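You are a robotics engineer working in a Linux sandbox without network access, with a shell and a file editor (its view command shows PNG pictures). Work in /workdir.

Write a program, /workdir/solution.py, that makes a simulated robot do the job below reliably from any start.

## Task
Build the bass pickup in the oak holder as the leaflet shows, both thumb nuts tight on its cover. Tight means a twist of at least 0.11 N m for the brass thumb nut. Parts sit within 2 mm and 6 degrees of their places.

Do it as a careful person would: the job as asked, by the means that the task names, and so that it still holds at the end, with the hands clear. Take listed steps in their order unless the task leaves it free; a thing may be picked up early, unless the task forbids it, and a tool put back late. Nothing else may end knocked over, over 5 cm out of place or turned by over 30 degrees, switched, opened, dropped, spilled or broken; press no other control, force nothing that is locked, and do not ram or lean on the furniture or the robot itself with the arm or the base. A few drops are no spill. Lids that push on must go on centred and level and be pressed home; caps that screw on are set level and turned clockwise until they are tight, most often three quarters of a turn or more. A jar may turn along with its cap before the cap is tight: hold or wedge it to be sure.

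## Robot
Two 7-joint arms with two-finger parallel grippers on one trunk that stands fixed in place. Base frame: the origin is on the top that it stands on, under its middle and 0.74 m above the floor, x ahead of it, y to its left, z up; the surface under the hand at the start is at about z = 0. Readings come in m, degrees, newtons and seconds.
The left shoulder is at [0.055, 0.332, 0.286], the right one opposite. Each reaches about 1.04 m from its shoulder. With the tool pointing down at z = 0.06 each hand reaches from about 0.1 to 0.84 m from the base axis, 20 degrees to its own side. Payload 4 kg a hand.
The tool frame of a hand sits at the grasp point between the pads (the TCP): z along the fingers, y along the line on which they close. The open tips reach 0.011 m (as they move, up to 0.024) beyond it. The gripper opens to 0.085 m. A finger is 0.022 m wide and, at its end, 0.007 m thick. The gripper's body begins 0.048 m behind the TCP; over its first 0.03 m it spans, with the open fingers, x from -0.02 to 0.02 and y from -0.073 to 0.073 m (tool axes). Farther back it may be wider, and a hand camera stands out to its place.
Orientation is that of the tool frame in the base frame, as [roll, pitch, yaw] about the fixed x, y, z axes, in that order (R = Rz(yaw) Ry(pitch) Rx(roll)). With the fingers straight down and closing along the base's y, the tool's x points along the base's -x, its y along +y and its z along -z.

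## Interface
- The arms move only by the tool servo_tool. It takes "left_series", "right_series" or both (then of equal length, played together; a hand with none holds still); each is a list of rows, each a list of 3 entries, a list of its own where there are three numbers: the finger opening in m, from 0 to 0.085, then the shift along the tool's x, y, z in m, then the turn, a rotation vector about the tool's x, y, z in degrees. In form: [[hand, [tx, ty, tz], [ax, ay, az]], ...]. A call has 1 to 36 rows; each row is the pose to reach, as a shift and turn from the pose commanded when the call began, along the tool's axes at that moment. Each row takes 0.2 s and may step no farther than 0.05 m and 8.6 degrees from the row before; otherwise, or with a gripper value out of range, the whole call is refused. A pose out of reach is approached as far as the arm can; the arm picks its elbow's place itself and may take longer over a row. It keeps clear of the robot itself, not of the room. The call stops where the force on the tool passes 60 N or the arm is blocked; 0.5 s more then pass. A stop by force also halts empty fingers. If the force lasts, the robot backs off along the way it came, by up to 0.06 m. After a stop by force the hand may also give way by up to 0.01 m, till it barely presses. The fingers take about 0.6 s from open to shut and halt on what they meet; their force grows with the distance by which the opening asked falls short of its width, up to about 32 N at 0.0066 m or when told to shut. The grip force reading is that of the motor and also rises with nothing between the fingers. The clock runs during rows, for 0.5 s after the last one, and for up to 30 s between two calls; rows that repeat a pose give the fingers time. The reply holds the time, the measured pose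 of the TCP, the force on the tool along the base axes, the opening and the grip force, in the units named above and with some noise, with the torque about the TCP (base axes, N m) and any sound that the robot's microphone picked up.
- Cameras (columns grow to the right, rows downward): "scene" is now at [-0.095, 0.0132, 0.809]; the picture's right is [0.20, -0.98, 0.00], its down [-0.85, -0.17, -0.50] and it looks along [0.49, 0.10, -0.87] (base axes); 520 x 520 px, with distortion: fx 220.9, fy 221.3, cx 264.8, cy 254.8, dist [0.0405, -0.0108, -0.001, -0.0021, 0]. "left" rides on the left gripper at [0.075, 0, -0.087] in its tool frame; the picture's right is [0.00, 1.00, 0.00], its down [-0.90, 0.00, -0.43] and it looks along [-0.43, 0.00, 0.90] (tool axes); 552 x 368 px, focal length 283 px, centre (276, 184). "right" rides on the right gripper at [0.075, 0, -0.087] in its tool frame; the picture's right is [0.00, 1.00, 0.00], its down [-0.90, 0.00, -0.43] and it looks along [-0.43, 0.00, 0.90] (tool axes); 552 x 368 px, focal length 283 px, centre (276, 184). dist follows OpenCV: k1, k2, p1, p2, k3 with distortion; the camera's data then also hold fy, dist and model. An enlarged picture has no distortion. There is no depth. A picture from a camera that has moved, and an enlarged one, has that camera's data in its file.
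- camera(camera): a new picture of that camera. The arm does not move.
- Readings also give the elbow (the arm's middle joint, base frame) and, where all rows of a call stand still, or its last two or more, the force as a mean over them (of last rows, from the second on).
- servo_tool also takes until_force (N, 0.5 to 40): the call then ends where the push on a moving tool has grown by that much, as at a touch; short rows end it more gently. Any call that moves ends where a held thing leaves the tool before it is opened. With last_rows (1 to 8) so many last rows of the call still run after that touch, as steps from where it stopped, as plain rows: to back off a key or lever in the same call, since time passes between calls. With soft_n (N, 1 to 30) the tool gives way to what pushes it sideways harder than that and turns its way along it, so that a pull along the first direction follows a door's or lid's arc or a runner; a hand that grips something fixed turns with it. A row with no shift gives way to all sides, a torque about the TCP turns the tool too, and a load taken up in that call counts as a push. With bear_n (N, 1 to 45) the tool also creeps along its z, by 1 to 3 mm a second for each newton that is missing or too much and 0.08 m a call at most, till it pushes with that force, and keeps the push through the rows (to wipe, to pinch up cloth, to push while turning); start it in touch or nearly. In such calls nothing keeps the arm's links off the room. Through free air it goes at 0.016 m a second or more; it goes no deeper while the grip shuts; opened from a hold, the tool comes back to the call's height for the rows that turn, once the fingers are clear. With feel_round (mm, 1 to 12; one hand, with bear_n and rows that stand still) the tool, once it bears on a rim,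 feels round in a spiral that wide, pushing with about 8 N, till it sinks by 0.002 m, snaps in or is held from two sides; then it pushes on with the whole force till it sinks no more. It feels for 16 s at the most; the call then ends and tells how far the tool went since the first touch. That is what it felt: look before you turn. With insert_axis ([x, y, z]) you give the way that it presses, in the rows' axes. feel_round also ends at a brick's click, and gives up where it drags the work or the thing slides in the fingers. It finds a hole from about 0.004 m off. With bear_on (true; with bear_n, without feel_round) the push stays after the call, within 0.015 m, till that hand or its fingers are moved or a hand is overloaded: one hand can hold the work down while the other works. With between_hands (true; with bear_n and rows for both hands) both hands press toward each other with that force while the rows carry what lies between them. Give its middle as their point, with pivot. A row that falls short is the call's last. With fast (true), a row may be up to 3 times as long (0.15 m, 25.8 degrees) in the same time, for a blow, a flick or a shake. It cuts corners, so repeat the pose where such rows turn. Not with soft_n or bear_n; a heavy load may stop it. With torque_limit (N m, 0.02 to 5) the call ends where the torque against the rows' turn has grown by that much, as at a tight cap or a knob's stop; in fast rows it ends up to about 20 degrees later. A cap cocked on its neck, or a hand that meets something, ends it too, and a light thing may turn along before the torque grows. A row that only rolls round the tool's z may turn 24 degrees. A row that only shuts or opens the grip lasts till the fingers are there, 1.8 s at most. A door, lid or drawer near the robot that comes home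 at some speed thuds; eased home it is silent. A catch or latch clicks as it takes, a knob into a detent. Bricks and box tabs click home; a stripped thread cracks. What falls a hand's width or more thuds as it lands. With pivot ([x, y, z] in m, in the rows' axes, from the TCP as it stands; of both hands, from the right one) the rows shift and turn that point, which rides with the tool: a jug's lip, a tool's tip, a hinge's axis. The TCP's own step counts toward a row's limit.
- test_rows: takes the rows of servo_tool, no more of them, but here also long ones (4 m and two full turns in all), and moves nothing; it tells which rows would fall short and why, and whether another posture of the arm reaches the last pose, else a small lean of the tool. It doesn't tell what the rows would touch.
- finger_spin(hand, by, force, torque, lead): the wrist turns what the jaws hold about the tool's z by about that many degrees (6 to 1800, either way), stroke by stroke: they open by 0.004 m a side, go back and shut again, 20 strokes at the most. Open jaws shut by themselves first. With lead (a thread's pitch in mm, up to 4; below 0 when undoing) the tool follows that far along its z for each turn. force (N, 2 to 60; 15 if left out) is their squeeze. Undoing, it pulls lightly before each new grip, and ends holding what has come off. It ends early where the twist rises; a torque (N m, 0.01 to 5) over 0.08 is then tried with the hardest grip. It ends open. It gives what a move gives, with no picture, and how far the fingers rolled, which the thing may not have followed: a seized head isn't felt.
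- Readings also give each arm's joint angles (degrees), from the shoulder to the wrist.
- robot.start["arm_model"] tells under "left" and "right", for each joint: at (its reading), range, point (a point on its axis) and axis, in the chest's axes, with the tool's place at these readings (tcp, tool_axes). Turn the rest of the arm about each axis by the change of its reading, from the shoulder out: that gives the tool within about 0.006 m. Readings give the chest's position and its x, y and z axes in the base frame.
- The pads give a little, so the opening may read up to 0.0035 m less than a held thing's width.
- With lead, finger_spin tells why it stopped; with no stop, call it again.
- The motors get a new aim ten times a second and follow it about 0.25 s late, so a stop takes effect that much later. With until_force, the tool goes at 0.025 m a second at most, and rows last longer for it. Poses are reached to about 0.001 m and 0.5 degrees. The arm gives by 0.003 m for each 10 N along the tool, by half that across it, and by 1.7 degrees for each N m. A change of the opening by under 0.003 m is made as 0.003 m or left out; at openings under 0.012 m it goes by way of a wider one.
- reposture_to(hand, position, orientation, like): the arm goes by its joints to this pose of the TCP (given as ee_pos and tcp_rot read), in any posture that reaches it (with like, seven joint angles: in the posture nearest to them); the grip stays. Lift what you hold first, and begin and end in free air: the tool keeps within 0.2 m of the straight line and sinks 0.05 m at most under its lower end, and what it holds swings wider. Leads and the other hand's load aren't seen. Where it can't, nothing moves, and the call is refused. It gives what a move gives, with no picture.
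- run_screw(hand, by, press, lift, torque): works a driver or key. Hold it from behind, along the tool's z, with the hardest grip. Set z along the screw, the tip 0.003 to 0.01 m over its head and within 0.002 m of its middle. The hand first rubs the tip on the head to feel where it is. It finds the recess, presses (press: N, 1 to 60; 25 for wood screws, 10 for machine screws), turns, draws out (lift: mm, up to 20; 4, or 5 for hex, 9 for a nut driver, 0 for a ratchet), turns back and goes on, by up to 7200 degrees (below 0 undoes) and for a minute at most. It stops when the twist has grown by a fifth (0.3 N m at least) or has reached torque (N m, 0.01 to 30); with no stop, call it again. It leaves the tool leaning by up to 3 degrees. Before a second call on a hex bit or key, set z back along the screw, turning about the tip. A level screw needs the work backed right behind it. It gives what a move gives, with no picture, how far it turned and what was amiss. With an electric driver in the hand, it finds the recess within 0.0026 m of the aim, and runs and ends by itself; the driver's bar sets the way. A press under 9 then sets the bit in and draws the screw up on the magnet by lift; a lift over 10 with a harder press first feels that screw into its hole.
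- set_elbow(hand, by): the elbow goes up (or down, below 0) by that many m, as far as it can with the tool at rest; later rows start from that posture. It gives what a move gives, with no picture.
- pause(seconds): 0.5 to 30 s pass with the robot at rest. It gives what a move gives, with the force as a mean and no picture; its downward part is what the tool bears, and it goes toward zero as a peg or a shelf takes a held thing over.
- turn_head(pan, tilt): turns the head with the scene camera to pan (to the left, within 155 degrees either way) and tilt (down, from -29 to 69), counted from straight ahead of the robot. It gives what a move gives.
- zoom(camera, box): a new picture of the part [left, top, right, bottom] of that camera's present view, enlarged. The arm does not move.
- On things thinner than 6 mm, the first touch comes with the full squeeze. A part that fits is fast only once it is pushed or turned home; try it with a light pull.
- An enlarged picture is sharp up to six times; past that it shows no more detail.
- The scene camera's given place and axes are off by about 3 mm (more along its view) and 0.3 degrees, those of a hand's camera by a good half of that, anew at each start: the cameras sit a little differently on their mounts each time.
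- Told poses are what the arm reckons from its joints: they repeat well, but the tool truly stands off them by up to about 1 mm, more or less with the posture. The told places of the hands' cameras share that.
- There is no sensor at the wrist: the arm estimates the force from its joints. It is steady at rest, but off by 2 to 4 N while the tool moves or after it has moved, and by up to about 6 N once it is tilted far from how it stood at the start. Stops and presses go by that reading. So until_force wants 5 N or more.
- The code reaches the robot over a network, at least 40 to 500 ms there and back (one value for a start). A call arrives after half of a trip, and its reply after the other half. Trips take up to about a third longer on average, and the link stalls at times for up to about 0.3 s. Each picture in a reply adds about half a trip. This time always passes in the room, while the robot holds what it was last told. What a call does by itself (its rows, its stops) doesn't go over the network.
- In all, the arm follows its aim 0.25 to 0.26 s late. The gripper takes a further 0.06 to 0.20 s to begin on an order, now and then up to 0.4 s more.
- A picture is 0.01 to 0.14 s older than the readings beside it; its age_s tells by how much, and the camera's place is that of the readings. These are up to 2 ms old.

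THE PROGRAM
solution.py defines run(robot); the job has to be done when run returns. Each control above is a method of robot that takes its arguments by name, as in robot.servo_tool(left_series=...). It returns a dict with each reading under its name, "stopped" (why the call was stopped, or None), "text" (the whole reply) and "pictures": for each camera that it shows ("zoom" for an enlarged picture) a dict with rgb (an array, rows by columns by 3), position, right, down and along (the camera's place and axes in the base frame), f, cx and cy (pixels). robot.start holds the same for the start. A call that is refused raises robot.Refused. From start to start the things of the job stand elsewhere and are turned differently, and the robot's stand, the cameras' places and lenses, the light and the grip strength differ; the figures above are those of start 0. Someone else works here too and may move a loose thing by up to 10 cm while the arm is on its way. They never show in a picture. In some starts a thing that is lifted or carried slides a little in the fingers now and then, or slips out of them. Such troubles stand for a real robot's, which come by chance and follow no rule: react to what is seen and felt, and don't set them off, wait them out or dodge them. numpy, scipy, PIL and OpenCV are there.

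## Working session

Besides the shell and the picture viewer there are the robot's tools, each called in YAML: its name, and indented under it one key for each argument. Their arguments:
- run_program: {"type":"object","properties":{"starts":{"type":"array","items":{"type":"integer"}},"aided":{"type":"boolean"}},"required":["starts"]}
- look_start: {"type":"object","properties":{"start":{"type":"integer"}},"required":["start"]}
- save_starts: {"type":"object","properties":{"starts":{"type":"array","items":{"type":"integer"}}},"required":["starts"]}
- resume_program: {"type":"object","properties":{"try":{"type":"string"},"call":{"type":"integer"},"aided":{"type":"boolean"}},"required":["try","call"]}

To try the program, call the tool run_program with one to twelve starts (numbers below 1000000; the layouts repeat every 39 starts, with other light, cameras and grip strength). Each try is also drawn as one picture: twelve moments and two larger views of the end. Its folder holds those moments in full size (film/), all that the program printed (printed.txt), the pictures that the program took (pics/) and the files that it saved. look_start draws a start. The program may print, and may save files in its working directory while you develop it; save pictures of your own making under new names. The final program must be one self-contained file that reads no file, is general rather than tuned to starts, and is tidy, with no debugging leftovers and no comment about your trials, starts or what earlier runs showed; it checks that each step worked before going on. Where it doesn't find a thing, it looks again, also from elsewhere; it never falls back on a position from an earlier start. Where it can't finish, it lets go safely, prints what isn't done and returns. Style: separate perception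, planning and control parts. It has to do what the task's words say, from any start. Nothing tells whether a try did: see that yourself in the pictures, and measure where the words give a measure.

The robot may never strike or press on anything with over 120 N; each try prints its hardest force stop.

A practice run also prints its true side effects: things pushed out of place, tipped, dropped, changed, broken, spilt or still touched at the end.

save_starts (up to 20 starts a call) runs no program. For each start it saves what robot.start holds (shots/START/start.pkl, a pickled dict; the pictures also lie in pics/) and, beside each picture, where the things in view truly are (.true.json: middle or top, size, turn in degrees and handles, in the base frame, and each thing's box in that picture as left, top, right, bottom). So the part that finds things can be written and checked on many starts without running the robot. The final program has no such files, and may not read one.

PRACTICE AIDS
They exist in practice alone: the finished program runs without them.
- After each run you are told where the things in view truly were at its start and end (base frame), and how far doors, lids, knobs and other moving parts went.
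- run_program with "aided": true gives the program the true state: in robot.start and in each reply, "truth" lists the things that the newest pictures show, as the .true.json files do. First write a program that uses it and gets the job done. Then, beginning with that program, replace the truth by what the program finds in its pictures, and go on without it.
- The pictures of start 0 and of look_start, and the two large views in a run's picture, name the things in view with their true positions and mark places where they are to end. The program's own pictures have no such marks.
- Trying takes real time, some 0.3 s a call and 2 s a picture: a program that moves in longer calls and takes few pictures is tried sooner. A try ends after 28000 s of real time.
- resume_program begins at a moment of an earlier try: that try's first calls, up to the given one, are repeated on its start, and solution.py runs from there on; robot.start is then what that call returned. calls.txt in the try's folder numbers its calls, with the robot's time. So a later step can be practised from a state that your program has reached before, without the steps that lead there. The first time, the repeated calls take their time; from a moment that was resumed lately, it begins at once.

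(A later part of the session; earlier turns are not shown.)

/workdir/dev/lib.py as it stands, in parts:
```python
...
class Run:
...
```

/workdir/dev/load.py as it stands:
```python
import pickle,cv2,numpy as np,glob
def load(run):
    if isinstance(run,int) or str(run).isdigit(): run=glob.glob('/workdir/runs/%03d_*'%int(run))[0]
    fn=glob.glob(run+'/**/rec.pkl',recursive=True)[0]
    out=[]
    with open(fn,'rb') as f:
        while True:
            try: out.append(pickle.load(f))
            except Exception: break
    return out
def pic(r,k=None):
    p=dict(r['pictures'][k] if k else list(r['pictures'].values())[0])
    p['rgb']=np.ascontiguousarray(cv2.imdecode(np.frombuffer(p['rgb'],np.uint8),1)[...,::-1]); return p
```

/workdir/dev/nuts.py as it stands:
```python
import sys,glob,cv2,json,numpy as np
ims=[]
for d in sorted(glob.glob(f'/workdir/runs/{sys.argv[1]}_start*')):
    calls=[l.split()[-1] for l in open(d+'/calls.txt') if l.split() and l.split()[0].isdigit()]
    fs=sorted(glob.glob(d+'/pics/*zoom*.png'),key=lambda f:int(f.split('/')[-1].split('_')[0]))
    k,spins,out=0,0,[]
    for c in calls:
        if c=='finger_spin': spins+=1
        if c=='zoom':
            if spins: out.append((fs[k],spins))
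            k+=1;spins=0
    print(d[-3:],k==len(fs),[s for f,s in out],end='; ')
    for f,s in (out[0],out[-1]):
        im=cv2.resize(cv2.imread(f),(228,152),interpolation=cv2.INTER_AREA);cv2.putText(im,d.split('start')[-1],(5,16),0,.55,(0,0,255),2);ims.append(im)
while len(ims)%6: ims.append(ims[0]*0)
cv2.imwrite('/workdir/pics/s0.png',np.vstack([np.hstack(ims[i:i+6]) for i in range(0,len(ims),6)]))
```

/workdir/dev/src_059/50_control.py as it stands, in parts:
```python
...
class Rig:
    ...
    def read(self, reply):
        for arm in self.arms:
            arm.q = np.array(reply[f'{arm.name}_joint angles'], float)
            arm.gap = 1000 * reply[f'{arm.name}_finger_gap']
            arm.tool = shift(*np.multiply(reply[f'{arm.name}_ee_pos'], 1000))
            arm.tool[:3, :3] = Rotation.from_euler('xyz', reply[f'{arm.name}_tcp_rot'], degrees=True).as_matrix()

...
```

run_program:
  starts: [164,165,166,167,168,169,170,171,172,173,174,176]

```text
start 164: the program ran to its end; ended at 1521 s after 474 calls; force stops 0; side effects: none; picture: runs/061_start164/film.png
truly, at the start (base frame, m): pickup base plate middle [0.248, 0.319, 0.019], turned 113.0 degrees; bar magnet middle [0.247, 0.459, 0.003], turned -65.0 degrees; wound coil middle [0.24, 0.574, 0.007], turned 15.0 degrees; bar magnet middle [0.485, 0.21, 0.003], turned 47.0 degrees; wound coil middle [0.064, 0.634, 0.007], turned 111.0 degrees; steel pole middle [0.401, 0.555, 0.01], turned -152.0 degrees; steel pole middle [0.141, 0.528, 0.01], turned -55.0 degrees; steel pole middle [0.464, 0.509, 0.01], turned -69.0 degrees; steel pole middle [0.369, 0.726, 0.01], turned 2.0 degrees; steel pole middle [0.408, 0.353, 0.01], turned -170.0 degrees; steel pole middle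 [0.495, 0.543, 0.01], turned 59.0 degrees; steel pole middle [0.116, 0.715, 0.01], turned -95.0 degrees; steel pole middle [0.474, 0.589, 0.01], turned 44.0 degrees; steel pole middle [0.163, 0.766, 0.01], turned -135.0 degrees; steel pole middle [0.148, 0.559, 0.01], turned 80.0 degrees; pickup cover middle [0.462, 0.4, 0.012], turned -86.0 degrees
truly, at the end (base frame, m): pickup base plate middle [0.334, 0.477, 0.035], turned -90.0 degrees; bar magnet middle [0.322, 0.477, 0.024], turned -90.0 degrees; wound coil middle [0.346, 0.477, 0.035], turned -90.0 degrees; bar magnet middle [0.346, 0.476, 0.024], turned 90.0 degrees; wound coil middle [0.322, 0.477, 0.035], turned 90.0 degrees; steel pole middle [0.346, 0.44, 0.037], turned 133.0 degrees; steel pole middle [0.323, 0.513, 0.037], turned -34.0 degrees; steel pole middle [0.347, 0.459, 0.037], turned -77.0 degrees; steel pole middle [0.323, 0.441, 0.037], turned -11.0 degrees; steel pole middle [0.347, 0.476, 0.037], turned -124.0 degrees; steel pole middle [0.347, 0.494, 0.037], turned 132.0 degrees; steel pole middle [0.323, 0.459, 0.037], turned -102.0 degrees; steel pole middle [0.347, 0.512, 0.037], turned 82.0 degrees; steel pole middle [0.323, 0.477, 0.037], turned -169.0 degrees; steel pole middle [0.323, 0.495, 0.037], turned 101.0 degrees; pickup cover middle [0.335, 0.476, 0.033], turned -90.0 degrees
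Setback at the far magnet: the fingers did not get hold of the magnet.
The pickup is built and both thumb nuts are tight.
setbacks: 1
real time 1846 cpu 213

start 165: the program ran to its end; ended at 1440 s after 464 calls; force stops 0; side effects: none; picture: runs/061_start165/film.png
truly, at the start (base frame, m): pickup base plate middle [0.178, -0.206, 0.019], turned 7.0 degrees; bar magnet middle [0.433, 0.016, 0.003], turned 114.0 degrees; wound coil middle [0.405, 0.268, 0.007], turned -86.0 degrees; bar magnet middle [0.435, -0.167, 0.003], turned -99.0 degrees; wound coil middle [0.456, 0.143, 0.007], turned -111.0 degrees; steel pole middle [0.359, 0.361, 0.01], turned -18.0 degrees; steel pole middle [0.43, -0.013, 0.01], turned 58.0 degrees; steel pole middle [0.484, 0.048, 0.01], turned -141.0 degrees; pickup cover middle [0.347, -0.176, 0.012], turned 90.0 degrees; brass thumb nut middle [0.409, -0.098, 0.006], turned 155.0 degrees; brass thumb nut middle [0.263, 0.01, 0.006], turned -128.0 degrees; pickup leaflet middle [0.618, 0.077, 0.133], turned -90.0 degrees; burnt valve middle [0.296, -0.351, 0.063], turned -105.0 degrees; output valve middle [0.242, -0.351, 0.063], turned -62.0 degrees; pole block middle [0.259, 0.292, 0.006], turned -90.0 degrees; scrap tray middle [0.429, -0.381, 0.015], turned -90.0 degrees
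truly, at the end (base frame, m): pickup base plate middle [0.334, 0.077, 0.035], turned 90.0 degrees; bar magnet middle [0.346, 0.076, 0.024], turned 91.0 degrees; wound coil middle [0.322, 0.076, 0.035], turned -89.0 degrees; bar magnet middle [0.322, 0.076, 0.024], turned -89.0 degrees; wound coil middle [0.346, 0.076, 0.035], turned -89.0 degrees; steel pole middle [0.345, 0.112, 0.037], turned -52.0 degrees; steel pole middle [0.322, 0.076, 0.037], turned -145.0 degrees; steel pole middle [0.347, 0.04, 0.037], turned 125.0 degrees; steel pole middle [0.323, 0.058, 0.037], turned 81.0 degrees; steel pole middle [0.346, 0.094, 0.037], turned -168.0 degrees; steel pole middle [0.322, 0.094, 0.037], turned -102.0 degrees; steel pole middle [0.346, 0.058, 0.037], turned -122.0 degrees; steel pole middle [0.346, 0.076, 0.037], turned -169.0 degrees; steel pole middle [0.321, 0.112, 0.037], turned 102.0 degrees; pickup cover middle [0.334, 0.076, 0.033], turned 90.0 degrees; brass thumb nut middle [0.334, 0.141, 0.051], turned 113.0 degrees
Setback at the near pole 4: the pole has gone from its place.
The pickup is built and both thumb nuts are tight.
setbacks: 1
real time 1998 cpu 280

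start 166: the program ran to its end; ended at 1358 s after 442 calls; force stops 0; side effects: none; picture: runs/061_start166/film.png
truly, at the start (base frame, m): pickup base plate middle [0.215, -0.141, 0.019], turned -83.0 degrees; bar magnet middle [0.315, -0.111, 0.003], turned 66.0 degrees; wound coil middle [0.389, 0.167, 0.007], turned 88.0 degrees; bar magnet middle [0.392, -0.084, 0.003], turned -122.0 degrees; wound coil middle [0.225, 0.066, 0.007], turned 95.0 degrees; steel pole middle [0.265, 0.179, 0.01], turned 83.0 degrees; steel pole middle [0.514, 0.339, 0.01], turned -77.0 degrees; steel pole middle [0.407, 0.349, 0.01], turned 169.0 degrees; steel pole middle [0.474, 0.366, 0.01], turned 95.0 degrees; steel pole middle [0.434, 0.029, 0.01], turned -16.0 degrees; steel pole middle [0.408, 0.247, 0.01], turned -62.0 degrees; pickup cover middle [0.466, 0.131, 0.012], turned -86.0 degrees; brass thumb nut middle [0.27, 0.101, 0.006], turned 109.0 degrees; brass thumb nut middle [0.424, 0.291, 0.006], turned 131.0 degrees; pickup leaflet middle [0.618, 0.077, 0.133], turned -90.0 degrees; pole block middle [0.259, 0.292, 0.006], turned -90.0 degrees
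truly, at the end (base frame, m): pickup base plate middle [0.334, 0.077, 0.035], turned -90.0 degrees; wound coil middle [0.323, 0.076, 0.035], turned 90.0 degrees; wound coil middle [0.347, 0.077, 0.035], turned 90.0 degrees; steel pole middle [0.323, 0.076, 0.037], turned 34.0 degrees; steel pole middle [0.323, 0.04, 0.037], turned 146.0 degrees; steel pole middle [0.322, 0.112, 0.037], turned -146.0 degrees; steel pole middle [0.323, 0.094, 0.037], turned -146.0 degrees; steel pole middle [0.346, 0.094, 0.037], turned -95.0 degrees; steel pole middle [0.323, 0.058, 0.037], turned -10.0 degrees; steel pole middle [0.346, 0.076, 0.037], turned 147.0 degrees; steel pole middle [0.347, 0.113, 0.037], turned 60.0 degrees; steel pole middle [0.347, 0.04, 0.037], turned 41.0 degrees; steel pole middle [0.347, 0.058, 0.037], turned -93.0 degrees; pickup cover middle [0.335, 0.076, 0.033], turned -90.0 degrees; brass thumb nut middle [0.335, 0.013, 0.051], turned -41.0 degrees; brass thumb nut middle [0.334, 0.141, 0.051], turned -13.0 degrees
The pickup is built and both thumb nuts are tight.
setbacks: 0
real time 1842 cpu 237

start 167: the program ran to its end; ended at 1673 s after 474 calls; force stops 0; side effects: none; picture: runs/061_start167/film.png
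truly, at the start (base frame, m): pickup base plate middle [0.19, 0.003, 0.019], turned -97.0 degrees; bar magnet middle [0.317, -0.057, 0.003], turned -110.0 degrees; bar magnet middle [0.416, 0.061, 0.003], turned 126.0 degrees; wound coil middle [0.483, 0.559, 0.007], turned -44.0 degrees; steel pole middle [0.261, 0.321, 0.01], turned -119.0 degrees; steel pole middle [0.437, 0.407, 0.01], turned -42.0 degrees; steel pole middle [0.378, 0.44, 0.01], turned -164.0 degrees; steel pole middle [0.319, 0.438, 0.01], turned -81.0 degrees; steel pole middle [0.399, 0.409, 0.01], turned 150.0 degrees; pickup cover middle [0.447, 0.229, 0.012], turned 115.0 degrees; brass thumb nut middle [0.253, 0.156, 0.006], turned -123.0 degrees; brass thumb nut middle [0.341, 0.024, 0.006], turned -156.0 degrees; burnt valve middle [0.296, -0.151, 0.063], turned -105.0 degrees; output valve middle [0.242, -0.151, 0.063], turned -62.0 degrees; burnt valve middle [0.296, -0.215, 0.063], turned -55.0 degrees; pickup leaflet middle [0.618, 0.277, 0.133], turned -90.0 degrees
truly, at the end (base frame, m): pickup base plate middle [0.334, 0.278, 0.035], turned -90.0 degrees; wound coil middle [0.322, 0.277, 0.035], turned 90.0 degrees; bar magnet middle [0.346, 0.278, 0.024], turned 90.0 degrees; wound coil middle [0.346, 0.277, 0.035], turned -90.0 degrees; steel pole middle [0.323, 0.277, 0.037], turned -169.0 degrees; steel pole middle [0.322, 0.241, 0.037], turned -57.0 degrees; steel pole middle [0.323, 0.259, 0.037], turned -180.0 degrees; steel pole middle [0.347, 0.313, 0.037], turned -101.0 degrees; steel pole middle [0.347, 0.295, 0.037], turned 98.0 degrees; steel pole middle [0.323, 0.313, 0.037], turned 55.0 degrees; steel pole middle [0.323, 0.295, 0.037], turned 123.0 degrees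; pickup cover middle [0.335, 0.277, 0.033], turned 90.0 degrees; brass thumb nut middle [0.334, 0.342, 0.051], turned -149.0 degrees
The pickup is built and both thumb nuts are tight.
setbacks: 0
real time 1933 cpu 236

start 168: the program ran to its end; ended at 2599 s after 655 calls; force stops 0; side effects: none; picture: runs/061_start168/film.png
truly, at the start (base frame, m): pickup base plate middle [0.161, 0.113, 0.019], turned 88.0 degrees; bar magnet middle [0.475, 0.368, 0.003], turned 82.0 degrees; wound coil middle [0.061, 0.478, 0.007], turned -85.0 degrees; bar magnet middle [0.404, 0.116, 0.003], turned 69.0 degrees; wound coil middle [0.402, 0.448, 0.007], turned -89.0 degrees; steel pole middle [0.323, 0.504, 0.01], turned -146.0 degrees; steel pole middle [0.451, 0.291, 0.01], turned 150.0 degrees; steel pole middle [0.447, 0.205, 0.01], turned -122.0 degrees; steel pole middle [0.442, 0.57, 0.01], turned -77.0 degrees; steel pole middle [0.448, 0.249, 0.01], turned -158.0 degrees; steel pole middle [0.451, 0.342, 0.005], turned 84.0 degrees; pickup cover middle [0.291, 0.031, 0.012], turned 80.0 degrees; brass thumb nut middle [0.39, 0.22, 0.006], turned -113.0 degrees; pickup leaflet middle [0.605, 0.256, 0.133], turned -90.0 degrees; burnt valve middle [0.296, -0.151, 0.063], turned -105.0 degrees; pole block middle [0.259, 0.492, 0.006], turned -90.0 degrees
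truly, at the end (base frame, m): pickup base plate middle [0.334, 0.277, 0.035], turned 90.0 degrees; bar magnet middle [0.322, 0.277, 0.024], turned -90.0 degrees; wound coil middle [0.322, 0.277, 0.035], turned -91.0 degrees; bar magnet middle [0.346, 0.277, 0.024], turned 90.0 degrees; wound coil middle [0.346, 0.277, 0.035], turned -91.0 degrees; steel pole middle [0.347, 0.313, 0.037], turned -172.0 degrees; steel pole middle [0.346, 0.277, 0.037], turned -124.0 degrees; steel pole middle [0.322, 0.277, 0.037], turned -169.0 degrees; steel pole middle [0.346, 0.295, 0.037], turned 145.0 degrees; steel pole middle [0.322, 0.241, 0.037], turned -99.0 degrees; steel pole middle [0.346, 0.241, 0.037], turned 146.0 degrees; steel pole middle [0.322, 0.295, 0.037], turned -147.0 degrees; steel pole middle [0.323, 0.313, 0.037], turned 168.0 degrees; pickup cover middle [0.334, 0.276, 0.033], turned 89.0 degrees; brass thumb nut middle [0.334, 0.341, 0.051], turned -64.0 degrees
Setback at the near pole 4: the pole has gone from its place.
Setback at the near pole 5: the pole cannot be got at.
The pickup is built and both thumb nuts are tight.
setbacks: 2
real time 2681 cpu 511

start 169: the program ran to its end; ended at 1384 s after 482 calls; force stops 0; side effects: none; picture: runs/061_start169/film.png
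truly, at the start (base frame, m): pickup base plate middle [0.41, -0.166, 0.019], turned 84.0 degrees; bar magnet middle [0.439, -0.01, 0.003], turned -121.0 degrees; wound coil middle [0.351, 0.265, 0.007], turned 87.0 degrees; bar magnet middle [0.32, -0.156, 0.003], turned 80.0 degrees; wound coil middle [0.451, 0.33, 0.007], turned 157.0 degrees; steel pole middle [0.381, 0.401, 0.01], turned 15.0 degrees; steel pole middle [0.435, 0.095, 0.01], turned 30.0 degrees; steel pole middle [0.162, 0.338, 0.01], turned -4.0 degrees; steel pole middle [0.422, 0.4, 0.01], turned 56.0 degrees; steel pole middle [0.386, -0.024, 0.01], turned -45.0 degrees; steel pole middle [0.475, 0.132, 0.01], turned -98.0 degrees; steel pole middle [0.198, 0.218, 0.01], turned -85.0 degrees; steel pole middle [0.433, 0.234, 0.01], turned -67.0 degrees; steel pole middle [0.208, 0.165, 0.01], turned 26.0 degrees; pickup cover middle [0.201, -0.182, 0.012], turned 103.0 degrees; brass thumb nut middle [0.393, 0.245, 0.006], turned 146.0 degrees
truly, at the end (base frame, m): pickup base plate middle [0.334, 0.077, 0.035], turned 90.0 degrees; bar magnet middle [0.346, 0.077, 0.024], turned -89.0 degrees; wound coil middle [0.346, 0.077, 0.035], turned 91.0 degrees; wound coil middle [0.323, 0.077, 0.035], turned 90.0 degrees; steel pole middle [0.323, 0.094, 0.037], turned -11.0 degrees; steel pole middle [0.347, 0.041, 0.037], turned 91.0 degrees; steel pole middle [0.323, 0.112, 0.037], turned 101.0 degrees; steel pole middle [0.323, 0.076, 0.037], turned 56.0 degrees; steel pole middle [0.347, 0.059, 0.037], turned -78.0 degrees; steel pole middle [0.347, 0.077, 0.037], turned -69.0 degrees; steel pole middle [0.323, 0.04, 0.037], turned -120.0 degrees; steel pole middle [0.323, 0.058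, 0.037], turned 102.0 degrees; steel pole middle [0.347, 0.095, 0.037], turned -79.0 degrees; steel pole middle [0.346, 0.113, 0.037], turned -79.0 degrees; pickup cover middle [0.335, 0.076, 0.033], turned 90.0 degrees; brass thumb nut middle [0.334, 0.141, 0.051], turned 165.0 degrees
The pickup is built and both thumb nuts are tight.
setbacks: 0
real time 1779 cpu 211

start 170: the program ran to its end; ended at 1429 s after 474 calls; force stops 0; side effects: none; picture: runs/061_start170/film.png
truly, at the start (base frame, m): pickup base plate middle [0.168, -0.116, 0.019], turned -85.0 degrees; bar magnet middle [0.286, -0.105, 0.003], turned -19.0 degrees; wound coil middle [0.439, 0.171, 0.007], turned -91.0 degrees; bar magnet middle [0.384, -0.202, 0.003], turned 30.0 degrees; wound coil middle [0.125, 0.098, 0.007], turned -106.0 degrees; steel pole middle [0.476, 0.211, 0.01], turned -107.0 degrees; steel pole middle [0.402, 0.189, 0.01], turned -31.0 degrees; steel pole middle [0.49, 0.071, 0.01], turned 68.0 degrees; steel pole middle [0.369, 0.275, 0.01], turned -50.0 degrees; steel pole middle [0.451, 0.345, 0.01], turned 60.0 degrees; pickup cover middle [0.427, -0.051, 0.012], turned 23.0 degrees; brass thumb nut middle [0.404, 0.079, 0.006], turned 128.0 degrees; pickup leaflet middle [0.618, 0.077, 0.133], turned -90.0 degrees; burnt valve middle [0.296, -0.351, 0.063], turned -105.0 degrees; pole block middle [0.259, 0.292, 0.006], turned -90.0 degrees; output valve middle [0.242, -0.351, 0.063], turned -62.0 degrees
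truly, at the end (base frame, m): pickup base plate middle [0.334, 0.077, 0.035], turned -90.0 degrees; wound coil middle [0.346, 0.077, 0.035], turned -89.0 degrees; wound coil middle [0.322, 0.076, 0.035], turned -89.0 degrees; steel pole middle [0.346, 0.095, 0.037], turned 171.0 degrees; steel pole middle [0.323, 0.058, 0.037], turned -76.0 degrees; steel pole middle [0.346, 0.076, 0.037], turned -33.0 degrees; steel pole middle [0.346, 0.112, 0.037], turned 102.0 degrees; steel pole middle [0.323, 0.076, 0.037], turned -54.0 degrees; steel pole middle [0.322, 0.094, 0.037], turned 133.0 degrees; steel pole middle [0.321, 0.112, 0.037], turned -42.0 degrees; pickup cover middle [0.334, 0.076, 0.033], turned 90.0 degrees; brass thumb nut middle [0.335, 0.013, 0.051], turned 133.0 degrees; brass thumb nut middle [0.334, 0.141, 0.051], turned 146.0 degrees
Setback at the near magnet: the magnet has gone from its place.
Setback at the near magnet: the pole cannot be got at.
Setback at the near pole 2: the pole has gone from its place.
The pickup is built and both thumb nuts are tight.
setbacks: 3
real time 1951 cpu 275

start 171: the program ran to its end; ended at 1525 s after 474 calls; force stops 0; side effects: none; picture: runs/061_start171/film.png
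truly, at the start (base frame, m): pickup base plate middle [0.279, -0.239, 0.019], turned -4.0 degrees; bar magnet middle [0.488, -0.262, 0.003], turned 171.0 degrees; wound coil middle [0.364, 0.32, 0.007], turned -96.0 degrees; bar magnet middle [0.446, -0.019, 0.003], turned 143.0 degrees; wound coil middle [0.446, 0.27, 0.007], turned 29.0 degrees; steel pole middle [0.223, 0.059, 0.01], turned 164.0 degrees; steel pole middle [0.394, 0.064, 0.01], turned 173.0 degrees; steel pole middle [0.457, 0.363, 0.01], turned 103.0 degrees; steel pole middle [0.397, 0.192, 0.01], turned -161.0 degrees; steel pole middle [0.219, 0.403, 0.01], turned -27.0 degrees; steel pole middle [0.48, 0.138, 0.01], turned -147.0 degrees; steel pole middle [0.465, 0.045, 0.01], turned -35.0 degrees; pickup cover middle [0.326, -0.121, 0.012], turned -167.0 degrees; brass thumb nut middle [0.183, 0.31, 0.006], turned -97.0 degrees; brass thumb nut middle [0.19, 0.104, 0.006], turned -91.0 degrees; pole block middle [0.259, 0.292, 0.006], turned -90.0 degrees
truly, at the end (base frame, m): pickup base plate middle [0.334, 0.077, 0.035], turned 90.0 degrees; wound coil middle [0.322, 0.077, 0.035], turned -90.0 degrees; bar magnet middle [0.346, 0.077, 0.024], turned 89.0 degrees; wound coil middle [0.346, 0.077, 0.035], turned -91.0 degrees; steel pole middle [0.322, 0.095, 0.037], turned -102.0 degrees; steel pole middle [0.346, 0.077, 0.037], turned -171.0 degrees; steel pole middle [0.346, 0.041, 0.037], turned -110.0 degrees; steel pole middle [0.322, 0.059, 0.037], turned -124.0 degrees; steel pole middle [0.346, 0.059, 0.037], turned 124.0 degrees; steel pole middle [0.322, 0.077, 0.037], turned 79.0 degrees; steel pole middle [0.346, 0.095, 0.037], turned -172.0 degrees; steel pole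 middle [0.323, 0.113, 0.037], turned -34.0 degrees; steel pole middle [0.322, 0.041, 0.037], turned -101.0 degrees; steel pole middle [0.347, 0.113, 0.037], turned -35.0 degrees; pickup cover middle [0.335, 0.076, 0.033], turned -90.0 degrees; brass thumb nut middle [0.335, 0.141, 0.051], turned -70.0 degrees
Setback at the right thumb nut: the fingers did not get hold of the thumb nut.
The pickup is built and both thumb nuts are tight.
setbacks: 1
real time 1941 cpu 228

start 172: the program ran to its end; ended at 1304 s after 466 calls; force stops 0; side effects: none; picture: runs/061_start172/film.png
truly, at the start (base frame, m): pickup base plate middle [0.145, -0.14, 0.019], turned -139.0 degrees; bar magnet middle [0.199, 0.136, 0.003], turned 19.0 degrees; wound coil middle [0.465, -0.051, 0.007], turned -64.0 degrees; bar magnet middle [0.395, 0.013, 0.003], turned -103.0 degrees; wound coil middle [0.448, 0.257, 0.007], turned -107.0 degrees; steel pole middle [0.274, 0.19, 0.01], turned 104.0 degrees; steel pole middle [0.399, 0.12, 0.01], turned -169.0 degrees; steel pole middle [0.324, 0.344, 0.01], turned 146.0 degrees; steel pole middle [0.199, 0.077, 0.01], turned 104.0 degrees; steel pole middle [0.354, 0.261, 0.01], turned 122.0 degrees; steel pole middle [0.418, 0.175, 0.01], turned 162.0 degrees; steel pole middle [0.376, 0.203, 0.01], turned 105.0 degrees; steel pole middle [0.495, 0.333, 0.01], turned 72.0 degrees; steel pole middle [0.252, 0.068, 0.01], turned -5.0 degrees; pickup cover middle [0.338, -0.147, 0.012], turned 92.0 degrees; brass thumb nut middle [0.368, 0.347, 0.006], turned 52.0 degrees
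truly, at the end (base frame, m): pickup base plate middle [0.334, 0.077, 0.035], turned -90.0 degrees; bar magnet middle [0.346, 0.076, 0.024], turned -89.0 degrees; wound coil middle [0.347, 0.076, 0.035], turned -89.0 degrees; bar magnet middle [0.322, 0.076, 0.024], turned -89.0 degrees; wound coil middle [0.323, 0.076, 0.035], turned -90.0 degrees; steel pole middle [0.347, 0.076, 0.037], turned 89.0 degrees; steel pole middle [0.347, 0.04, 0.037], turned 122.0 degrees; steel pole middle [0.323, 0.094, 0.037], turned 124.0 degrees; steel pole middle [0.323, 0.04, 0.037], turned 88.0 degrees; steel pole middle [0.323, 0.058, 0.037], turned 126.0 degrees; steel pole middle [0.346, 0.094, 0.037], turned 169.0 degrees; steel pole middle [0.346, 0.112, 0.037], turned 102.0 degrees; steel pole middle [0.323, 0.076, 0.037], turned -33.0 degrees; steel pole middle [0.323, 0.112, 0.037], turned 79.0 degrees; steel pole middle [0.347, 0.058, 0.037], turned -14.0 degrees; pickup cover middle [0.335, 0.076, 0.033], turned 90.0 degrees
The pickup is built and both thumb nuts are tight.
setbacks: 0
real time 1610 cpu 185

start 173: the program ran to its end; ended at 1540 s after 447 calls; force stops 0; side effects: none; picture: runs/061_start173/film.png
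truly, at the start (base frame, m): pickup base plate middle [0.135, 0.008, 0.019], turned -79.0 degrees; bar magnet middle [0.246, 0.029, 0.003], turned -49.0 degrees; wound coil middle [0.143, 0.2, 0.007], turned 168.0 degrees; bar magnet middle [0.472, -0.21, 0.003], turned -140.0 degrees; wound coil middle [0.424, -0.039, 0.007], turned 77.0 degrees; steel pole middle [0.427, 0.281, 0.01], turned 121.0 degrees; steel pole middle [0.346, 0.232, 0.01], turned 144.0 degrees; steel pole middle [0.432, 0.106, 0.01], turned 71.0 degrees; steel pole middle [0.412, 0.147, 0.01], turned 66.0 degrees; steel pole middle [0.441, 0.208, 0.01], turned -128.0 degrees; steel pole middle [0.471, 0.128, 0.01], turned -167.0 degrees; steel pole middle [0.385, 0.32, 0.01], turned -95.0 degrees; steel pole middle [0.432, 0.053, 0.01], turned -57.0 degrees; pickup cover middle [0.283, -0.115, 0.012], turned -105.0 degrees; brass thumb nut middle [0.364, 0.28, 0.006], turned 45.0 degrees; brass thumb nut middle [0.475, 0.096, 0.006], turned -160.0 degrees
truly, at the end (base frame, m): pickup base plate middle [0.334, 0.077, 0.035], turned -90.0 degrees; wound coil middle [0.322, 0.077, 0.035], turned -90.0 degrees; wound coil middle [0.346, 0.077, 0.035], turned 91.0 degrees; steel pole middle [0.322, 0.077, 0.037], turned -11.0 degrees; steel pole middle [0.322, 0.095, 0.037], turned 140.0 degrees; steel pole middle [0.322, 0.041, 0.037], turned 147.0 degrees; steel pole middle [0.346, 0.06, 0.037], turned 81.0 degrees; steel pole middle [0.346, 0.078, 0.037], turned 80.0 degrees; steel pole middle [0.322, 0.059, 0.037], turned -115.0 degrees; steel pole middle [0.346, 0.096, 0.037], turned 169.0 degrees; steel pole middle [0.346, 0.114, 0.037], turned 169.0 degrees; steel pole middle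 [0.322, 0.113, 0.037], turned 165.0 degrees; steel pole middle [0.347, 0.042, 0.037], turned 34.0 degrees; pickup cover middle [0.335, 0.077, 0.033], turned -90.0 degrees; brass thumb nut middle [0.334, 0.141, 0.051], turned -79.0 degrees; brass thumb nut middle [0.335, 0.013, 0.051], turned 148.0 degrees
The pickup is built and both thumb nuts are tight.
setbacks: 0
real time 1786 cpu 194

start 174: the program ran to its end; ended at 1713 s after 534 calls; force stops 0; side effects: none; picture: runs/061_start174/film.png
truly, at the start (base frame, m): pickup base plate middle [0.193, -0.054, 0.019], turned 60.0 degrees; bar magnet middle [0.399, 0.177, 0.003], turned -140.0 degrees; wound coil middle [0.079, 0.458, 0.007], turned -148.0 degrees; bar magnet middle [0.333, 0.068, 0.003], turned -101.0 degrees; wound coil middle [0.385, 0.306, 0.007], turned 167.0 degrees; steel pole middle [0.3, 0.406, 0.01], turned 32.0 degrees; steel pole middle [0.413, 0.419, 0.01], turned 157.0 degrees; steel pole middle [0.335, 0.366, 0.01], turned 12.0 degrees; steel pole middle [0.275, 0.369, 0.01], turned -90.0 degrees; steel pole middle [0.269, 0.505, 0.01], turned 128.0 degrees; pickup cover middle [0.415, -0.116, 0.012], turned -142.0 degrees; brass thumb nut middle [0.44, 0.061, 0.006], turned -44.0 degrees; pickup leaflet middle [0.568, 0.177, 0.133], turned -90.0 degrees; pole block middle [0.209, 0.392, 0.006], turned -90.0 degrees; burnt valve middle [0.246, -0.251, 0.063], turned -105.0 degrees; output valve middle [0.192, -0.251, 0.063], turned -62.0 degrees
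truly, at the end (base frame, m): pickup base plate middle [0.284, 0.177, 0.035], turned 90.0 degrees; bar magnet middle [0.297, 0.178, 0.024], turned -90.0 degrees; wound coil middle [0.273, 0.177, 0.035], turned -90.0 degrees; bar magnet middle [0.273, 0.178, 0.024], turned -90.0 degrees; wound coil middle [0.297, 0.177, 0.035], turned 90.0 degrees; steel pole middle [0.297, 0.213, 0.037], turned -11.0 degrees; steel pole middle [0.297, 0.195, 0.037], turned 21.0 degrees; steel pole middle [0.297, 0.177, 0.037], turned -7.0 degrees; steel pole middle [0.273, 0.213, 0.037], turned 147.0 degrees; steel pole middle [0.273, 0.177, 0.037], turned 137.0 degrees; steel pole middle [0.273, 0.159, 0.037], turned -110.0 degrees; steel pole middle [0.273, 0.195, 0.037], turned -65.0 degrees; steel pole middle [0.297, 0.159, 0.037], turned -130.0 degrees; pickup cover middle [0.285, 0.177, 0.033], turned -90.0 degrees; brass thumb nut middle [0.285, 0.113, 0.051], turned -75.0 degrees; brass thumb nut middle [0.284, 0.241, 0.051], turned 164.0 degrees
Setback at the near pole 3: the pole has slipped out of the fingers.
Setback at the near pole 5: the pole has gone from its place.
The pickup is built and both thumb nuts are tight.
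setbacks: 2
real time 2129 cpu 308

start 176: the program ran to its end; ended at 2211 s after 677 calls; force stops 0; side effects: none; picture: runs/061_start176/film.png
truly, at the start (base frame, m): pickup base plate middle [0.112, -0.082, 0.019], turned -180.0 degrees; bar magnet middle [0.185, 0.225, 0.003], turned -45.0 degrees; wound coil middle [0.047, 0.442, 0.007], turned 127.0 degrees; bar magnet middle [0.384, 0.059, 0.003], turned -49.0 degrees; wound coil middle [0.443, 0.513, 0.007], turned 38.0 degrees; steel pole middle [0.391, 0.298, 0.01], turned 85.0 degrees; steel pole middle [0.332, 0.524, 0.01], turned 1.0 degrees; steel pole middle [0.269, 0.058, 0.01], turned -103.0 degrees; steel pole middle [0.34, 0.377, 0.01], turned 6.0 degrees; steel pole middle [0.427, 0.354, 0.01], turned -162.0 degrees; steel pole middle [0.342, 0.277, 0.01], turned -35.0 degrees; pickup cover middle [0.274, -0.051, 0.012], turned 112.0 degrees; brass thumb nut middle [0.359, 0.334, 0.006], turned -159.0 degrees; pickup leaflet middle [0.57, 0.225, 0.133], turned -90.0 degrees; burnt valve middle [0.246, -0.201, 0.063], turned -105.0 degrees; pole block middle [0.209, 0.442, 0.006], turned -90.0 degrees
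truly, at the end (base frame, m): pickup base plate middle [0.284, 0.227, 0.035], turned 90.0 degrees; wound coil middle [0.273, 0.227, 0.035], turned -89.0 degrees; wound coil middle [0.296, 0.227, 0.035], turned -90.0 degrees; steel pole middle [0.273, 0.209, 0.037], turned 57.0 degrees; steel pole middle [0.272, 0.227, 0.037], turned 170.0 degrees; steel pole middle [0.297, 0.209, 0.037], turned 76.0 degrees; steel pole middle [0.273, 0.191, 0.037], turned -44.0 degrees; steel pole middle [0.296, 0.227, 0.037], turned -78.0 degrees; steel pole middle [0.272, 0.263, 0.037], turned -122.0 degrees; steel pole middle [0.272, 0.245, 0.037], turned 103.0 degrees; steel pole middle [0.296, 0.263, 0.037], turned -33.0 degrees; steel pole middle [0.296, 0.245, 0.037], turned 170.0 degrees; steel pole middle [0.297, 0.191, 0.037], turned -120.0 degrees; pickup cover middle [0.285, 0.227, 0.033], turned 90.0 degrees; brass thumb nut middle [0.285, 0.163, 0.051], turned 74.0 degrees; brass thumb nut middle [0.284, 0.291, 0.051], turned 139.0 degrees
Setback at the far magnet: the fingers did not get hold of the magnet.
Setback at the near pole 4: the pole has gone from its place.
Setback at the near pole 4: the fingers did not get hold of the pole.
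The pickup is built and both thumb nuts are tight.
setbacks: 3
real time 2328 cpu 465
```

```bash
cd /workdir && python3 dev/nuts.py 061; echo; for s in 168 176; do echo == $s; grep "fetching\|drag\|SETBACK\|setting_down\|== .* done" runs/061_start$s/log.txt | awk '{print}' | sed -E 's/^ *([0-9]+) +[0-9.]+ /\1 /' | awk '/near pole 3 done/{f=1} /near pole 5 done/{f=0} f' | cut -c1-150 | head -42; done
```

```text
164 True [19, 19]; 165 True [19, 18]; 166 True [19, 18]; 167 True [18, 19]; 168 True [28, 19]; 169 True [18, 19]; 170 True [19, 18]; 171 True [19, 19]; 172 True [19, 18]; 173 True [19, 18]; 174 True [18, 18]; 176 True [18, 18]; 
== 168
370 attempt == near pole 3 done
370 fetching [pole@[276.8, 432.5, 20.3] h0 up1.00 s0.61, Move(left [276.8, 436.7, 43.7] tilt-10 yaw90 gap25 c15.0)]
375 !! SETBACK near pole 4 the pole has gone from its place
377 fetching [pole@[143.4, 375.0, 9.5] h-0 up1.00 s0.76, Move(left [153.9, 381.0, 30.0] tilt-30 yaw30 gap25 c10.3)]
379 fetching [pole@[145.5, 376.6, 9.5] h0 up1.00 s0.52, Move(left [156.0, 382.7, 30.0] tilt-30 yaw30 gap25 c9.1)]
383 setting_down Move(left [224.1, 63.6, 30.0] tilt-30 yaw30 gap22 c2.3)
388 fetching [pole@[214.1, 58.0, 9.5] h30 up1.00 s1.00, Move(left [214.1, 58.0, 33.2] tilt0 yaw15 gap25 c5.7)]
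390 fetching [pole@[211.5, 56.9, 9.5] h-0 up1.00 s0.73, Move(left [211.5, 56.9, 33.2] tilt0 yaw15 gap25 c5.0)]
405 attempt == near pole 4 done
405 fetching [pole@[445.1, 342.8, 4.6] h-6 up0.00 s0.83, Move(left [459.2, 362.2, 25.6] tilt0 yaw144 gap0 c-6.1 stroke [-47. -65.])]
407 fetching [pole@[444.8, 341.1, 4.6] h-9 up0.00 s0.60, Move(left [458.9, 360.5, 25.6] tilt0 yaw144 gap0 c-6.9 stroke [-47. -65.])]
410 drag [pole@[397.9, 276.8, 4.6] h-9 up0.00 s0.60, Move(left [458.9, 360.5, 25.6] tilt0 yaw144 gap0 c-6.9 stroke [-47. -65.])] -> None
414 fetching [pole@[413.9, 280.1, 4.6] h162 up0.00 s0.79, Move(left [421.4, 302.9, 25.6] tilt0 yaw162 gap0 c-7.0 stroke [-14. -43.])]
416 fetching [pole@[414.4, 279.3, 4.6] h162 up0.00 s0.74, Move(left [421.9, 302.1, 25.6] tilt0 yaw162 gap0 c-7.2 stroke [-14. -43.])]
419 drag [pole@[405.5, 253.9, 4.6] h162 up0.00 s0.74, Move(left [421.9, 302.1, 25.6] tilt0 yaw162 gap0 c-7.2 stroke [-14. -43.])] -> None
423 fetching [None, None]
423 fetching [thumb nut@[389.5, 218.8, 6.0] h0 up1.00 s0.72, Move(left [389.5, 218.8, 28.3] tilt0 yaw-180 gap32 c0.8)]
425 fetching [thumb nut@[389.9, 218.7, 6.0] h0 up1.00 s0.74, Move(left [389.9, 218.7, 28.3] tilt0 yaw-180 gap32 c0.2)]
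429 setting_down Move(left [373.7, 77.0, 28.3] tilt-0 yaw150 gap28 c0.6)
434 fetching [pole@[409.5, 262.9, 4.6] h162 up0.00 s0.85, Move(left [409.6, 286.9, 25.6] tilt0 yaw180 gap0 c-6.7 stroke [ -0. -80.])]
436 fetching [pole@[408.5, 262.6, 4.6] h162 up0.00 s0.78, Move(left [408.5, 286.6, 25.6] tilt0 yaw180 gap0 c-7.0 stroke [ -0. -80.])]
439 drag [pole@[408.2, 242.9, 4.6] h162 up0.00 s0.78, Move(left [408.5, 286.6, 25.6] tilt0 yaw180 gap0 c-7.0 stroke [ -0. -80.])] -> None
443 fetching [None, None]
443 fetching [None, None]
443 !! SETBACK near pole 5 the pole cannot be got at
445 fetching [pole@[409.3, 252.5, 4.6] h162 up0.00 s0.82, Move(left [409.3, 276.5, 25.6] tilt0 yaw180 gap0 c-6.9 stroke [ -0. -80.])]
447 fetching [pole@[409.8, 252.3, 4.6] h162 up0.00 s0.78, Move(left [417.2, 275.1, 25.6] tilt0 yaw162 gap0 c-7.0 stroke [-14. -43.])]
449 fetching [pole@[410.1, 252.2, 4.6] h162 up0.00 s0.77, Move(left [417.6, 275.0, 25.6] tilt0 yaw162 gap0 c-7.2 stroke [-14. -43.])]
452 drag [pole@[396.9, 209.8, 4.6] h162 up0.00 s0.77, Move(left [417.6, 275.0, 25.6] tilt0 yaw162 gap0 c-7.2 stroke [-14. -43.])] -> None
456 fetching [pole@[400.2, 221.3, 4.6] h162 up0.00 s0.84, Move(left [407.7, 244.1, 25.6] tilt0 yaw162 gap0 c-7.0 stroke [-25. -76.])]
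458 fetching [pole@[400.5, 220.5, 4.6] h162 up0.00 s0.83, Move(right [387.4, 224.8, 26.5] tilt-38 yaw162 gap14 c11.8)]
463 fetching [pole@[399.1, 223.3, 4.6] h165 up0.00 s0.36, Move(right [406.5, 246.1, 25.6] tilt0 yaw162 gap0 c-6.3 stroke [-25. -76.])]
467 setting_down Move(right [373.5, 38.9, 23.9] tilt52 yaw-90 gap21 c8.4)
473 fetching [pole@[373.3, 16.9, 9.5] h-90 up1.00 s1.00, Move(right [373.3, 16.9, 33.2] tilt0 yaw-90 gap25 c4.8)]
476 fetching [pole@[373.5, 16.6, 9.5] h1 up1.00 s0.72, Move(right [373.5, 16.6, 33.2] tilt0 yaw-89 gap25 c3.7)]
== 176
337 attempt == near pole 3 done
337 fetching [pole@[124.6, 459.2, 9.5] h0 up1.00 s0.88, Move(left [136.7, 459.2, 30.0] tilt-30 yaw0 gap25 c10.2)]
340 !! SETBACK near pole 4 the pole has gone from its place
342 fetching [pole@[152.7, 420.7, 9.5] h-0 up1.00 s0.74, Move(left [157.2, 396.9, 27.6] tilt-35 yaw18 gap0 c2.0 stroke [-14.  43.])]
347 drag [pole@[138.5, 463.3, 9.5] h-0 up1.00 s0.74, Move(left [157.2, 396.9, 27.6] tilt-35 yaw18 gap0 c2.0 stroke [-14.  43.])] -> None
351 fetching [pole@[131.0, 490.9, 4.6] h72 up0.00 s0.74, Move(right [123.0, 501.7, 25.8] tilt48 yaw126 gap0 c4.4 stroke [ 27. -36.])]
357 fetching [pole@[132.8, 492.3, 4.6] h69 up0.00 s0.81, Move(right [124.8, 503.1, 25.8] tilt48 yaw126 gap0 c3.1 stroke [ 27. -36.])]
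360 drag [pole@[158.8, 455.7, 4.6] h69 up0.00 s0.81, Move(right [124.8, 503.1, 25.8] tilt48 yaw126 gap0 c3.1 stroke [ 27. -36.])] -> None
364 fetching [pole@[156.3, 465.3, 4.6] h72 up0.00 s0.87, Move(right [170.1, 439.6, 33.1] tilt35 yaw126 gap0 c9.1 stroke [-27.  36.])]
366 fetching [pole@[156.8, 465.2, 4.6] h72 up0.00 s0.84, Move(right [170.6, 439.5, 33.1] tilt35 yaw126 gap0 c8.7 stroke [-27.  36.])]
369 drag [pole@[128.8, 501.8, 4.6] h72 up0.00 s0.84, Move(right [170.6, 439.5, 33.1] tilt35 yaw126 gap0 c8.7 stroke [-27.  36.])] -> None
373 fetching [pole@[152.3, 435.8, 4.6] h93 up0.00 s0.80, Move(right [161.0, 410.3, 26.5] tilt0 yaw36 gap0 c5.2 stroke [-27.  36.])]
375 fetching [pole@[152.7, 435.3, 4.6] h93 up0.00 s0.76, Move(right [161.9, 402.3, 25.3] tilt0 yaw36 gap0 c8.0 stroke [-27.  36.])]
377 fetching [pole@[152.3, 435.2, 4.6] h93 up0.00 s0.75, Move(right [161.0, 409.8, 26.5] tilt0 yaw36 gap0 c4.6 stroke [-27.  36.])]
380 drag [pole@[133.6, 462.0, 4.6] h93 up0.00 s0.75, Move(right [161.6, 402.2, 25.3] tilt0 yaw36 gap0 c8.0 stroke [-27.  36.])] -> None
387 fetching [pole@[476.7, 19.2, 9.5] h0 up1.00 s0.45, Move(left [455.3, 13.4, 27.0] tilt42 yaw15 gap25 c14.3)]
390 fetching [pole@[476.7, 19.2, 9.5] h0 up1.00 s0.45, Move(left [455.3, 13.4, 27.0] tilt42 yaw15 gap25 c13.1)]
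396 !! SETBACK near pole 4 the fingers did not get hold of the pole
399 fetching [pole@[140.6, 453.7, 4.6] h87 up0.00 s0.80, Move(left [141.9, 454.1, 26.5] tilt25 yaw-160 gap36 c26.2)]
403 fetching [pole@[140.2, 453.9, 4.6] h84 up0.00 s0.83, Move(left [141.5, 454.4, 26.5] tilt25 yaw-160 gap36 c25.0)]
407 setting_down Move(left [245.7, 67.4, 26.9] tilt25 yaw146 gap32 c4.4)
412 fetching [pole@[246.0, 69.0, 4.6] h-124 up0.00 s1.00, Move(right [257.9, 75.9, 26.5] tilt-38 yaw30 gap25 c4.7)]
423 fetching [pole@[245.8, 69.5, 4.6] h30 up0.00 s0.87, Move(right [257.8, 76.4, 26.5] tilt-38 yaw30 gap25 c3.5)]
427 setting_down Move(right [283.4, 57.3, 23.9] tilt52 yaw150 gap22 c6.6)
433 fetching [pole@[264.8, 67.9, 9.5] h150 up1.00 s1.00, Move(right [264.8, 67.9, 33.2] tilt0 yaw-180 gap25 c8.9)]
436 fetching [pole@[263.8, 67.1, 9.5] h-0 up1.00 s0.63, Move(right [263.8, 67.1, 33.2] tilt0 yaw180 gap25 c8.2)]
451 attempt == near pole 4 done
451 fetching [pole@[147.0, 484.5, 4.6] h63 up0.00 s0.84, Move(left [151.8, 508.5, 27.6] tilt-35 yaw0 gap0 c3.4 stroke [  0. -45.])]
458 fetching [pole@[147.0, 484.7, 4.6] h63 up0.00 s0.88, Move(left [151.8, 508.7, 27.6] tilt-35 yaw0 gap0 c2.4 stroke [  0. -45.])]
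461 drag [pole@[147.5, 439.5, 4.6] h63 up0.00 s0.88, Move(left [151.8, 508.7, 27.6] tilt-35 yaw0 gap0 c2.4 stroke [  0. -45.])] -> None
465 fetching [pole@[153.8, 451.5, 4.6] h48 up0.00 s0.86, Move(left [165.7, 472.8, 27.6] tilt-35 yaw-18 gap0 c1.1 stroke [-14. -43.])]
467 fetching [pole@[152.6, 452.6, 4.6] h48 up0.00 s0.72, Move(left [164.5, 474.0, 27.6] tilt-35 yaw-18 gap0 c0.9 stroke [-14. -43.])]
470 drag [pole@[139.2, 410.0, 4.6] h48 up0.00 s0.72, Move(left [164.5, 474.0, 27.6] tilt-35 yaw-18 gap0 c0.9 stroke [-14. -43.])] -> None
474 fetching [pole@[157.9, 439.0, 4.6] h54 up0.00 s0.59, Move(left [159.3, 439.3, 26.5] tilt-25 yaw10 gap35 c24.0)]
476 fetching [pole@[155.5, 439.6, 4.6] h54 up0.00 s0.59, Move(left [156.8, 440.1, 26.5] tilt-25 yaw20 gap26 c21.6)]
478 fetching [pole@[155.0, 438.8, 4.6] h54 up0.00 s0.61, Move(left [156.3, 439.3, 26.5] tilt-25 yaw20 gap26 c21.6)]
482 setting_down Move(left [185.9, -11.3, 26.9] tilt-25 yaw26 gap21 c2.9)
488 fetching [pole@[184.9, -11.5, 4.6] h164 up0.00 s1.00, Move(right [191.8, 0.4, 26.5] tilt-38 yaw60 gap25 c4.7)]
493 fetching [pole@[189.9, -11.9, 4.6] h149 up0.00 s0.35, Move(left [165.9, -24.0, 28.6] tilt0 yaw0 gap0 c3.6 stroke [45.  0.])]
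498 fetching [pole@[192.5, -10.4, 4.6] h27 up0.00 s0.89, Move(right [204.8, -4.2, 26.5] tilt-38 yaw27 gap25 c5.9)]
503 fetching [pole@[194.0, -8.5, 4.6] h27 up0.00 s0.85, Move(right [206.3, -2.3, 26.5] tilt-38 yaw27 gap25 c5.7)]
507 setting_down Move(right [223.5, 37.2, 23.9] tilt52 yaw150 gap21 c6.5)
```

```bash
cd /workdir && cat > /tmp/sp.py <<'EOF'
exec(open('/workdir/dev/lib.py').read())
R=Run('061_168');sp=[(n,kw,r) for n,(name,kw,r) in sorted(R.calls.items()) if name=='finger_spin']
for n,kw,r in sp[:28]:
    h=kw['hand'];print(n,kw['torque'],round(r[h+'_ee_pos'][2]*1000,1),round(r[h+'_finger_gap']*1000,1),(r['stopped'] or '-')[-24:],end=' | ')
print();print(sp[20][2]['text'][:330]);print([k for k in sp[20][2] if 'left' not in k and 'right' not in k])
EOF
python3 /tmp/sp.py; cat dev/why.py | head -30
```

```text
532 0.15 74.4 22.4 - | 534 0.15 74.1 23.4 - | 536 0.15 73.6 23.4 - | 538 0.15 73.5 23.4 - | 540 0.15 74.5 23.4 - | 542 0.15 73.6 23.4 - | 544 0.15 73.6 23.4 - | 546 0.15 74.2 23.4 - | 548 0.15 74.2 23.4 - | 550 0.15 73.8 22.4 - | 552 0.15 73.0 23.4 - | 554 0.15 74.6 22.4 - | 556 0.15 73.0 23.4 - | 558 0.15 74.0 22.4 - | 560 0.15 74.3 22.4 - | 562 0.15 73.9 23.4 - | 564 0.15 73.4 22.4  to the torque asked for | 566 0.15 73.6 24.1 - | 568 0.15 74.6 23.1 - | 570 0.15 73.7 24.1 - | 572 0.15 73.9 24.1 - | 574 0.15 73.7 24.1 - | 576 0.15 74.6 24.5 - | 578 0.15 73.6 24.1 - | 580 0.15 74.1 24.1 - | 582 0.15 73.5 23.4  to the torque asked for | 584 0.15 74.0 23.4  to the torque asked for | 586 0.22 74.0 24.5 - | 
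time: 2097.7
left_ee_pos: [0.4205, 0.3289, 1.0104]
left_tcp_rot: [0.1, -71.8, 179.9]
left_force: [1.1, -3.2, 2.0]
left_mean force: [0.98, -3.38, 1.83]
left_ft_torque: [-0.07, 0.13, 0.71]
left_finger_gap: 0.0851
left_gripper_force: 0.2
left_joint angles: [1.0, -20.1, 0.3, 62.4, 1.1, 29.6, -0.7]
left_elbow: [-0.085, 0.338, 0.681]

['stopped', 'text', 'time', 'chest position', 'chest axes', 'head pan, tilt', 'fingers rolled', 'strokes', 'pictures']
exec(open('/workdir/dev/lib.py').read())
# why.py shape run:n ...  prints the explanations tried for a shape and draws the best ones
np.set_printoptions(precision=1)
shape=SH[sys.argv[1]];ims=[];_credit=credit
for a in sys.argv[2:]:
    rn,n=a.split(':');n=int(n);R=Run(rn);v=R.view(n);B=R.bench(max(n,R.states[0][0]+1));L=[]
    def credit(view,thing,solids):
        c=_credit(view,thing,solids)
        if thing.shape is shape and thing not in [x[0] for x in L]: L.append((thing,c,distances(thing.outline(),solids_of(solids)+[layer(0)]).min()))
        return c
    if v.shows(Thing(HOLDER,B.frame).corners()).mean()>.2 and R.calls[n][1]['camera']!='scene': B.register(v)
    B.loose=[t for t in B.loose if t.shape is not shape];t0=time.time();B.observe(v)
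    L.sort(key=lambda x:-x[1]);print(a,len(L),'%.1fs'%(time.time()-t0),[(t.middle.round().tolist(),round(t.lean),round(float(t.support),2),round(float(c),2),round(float(g),1)) for t,c,g in L[:3]])
    ims.append(draw(v,[t for t,c,g in L[:2]],gain=.6))
sheet("pics/s0.png",[cv2.resize(i,None,fx=.85,fy=.85,interpolation=cv2.INTER_AREA) for i in ims],3)
```

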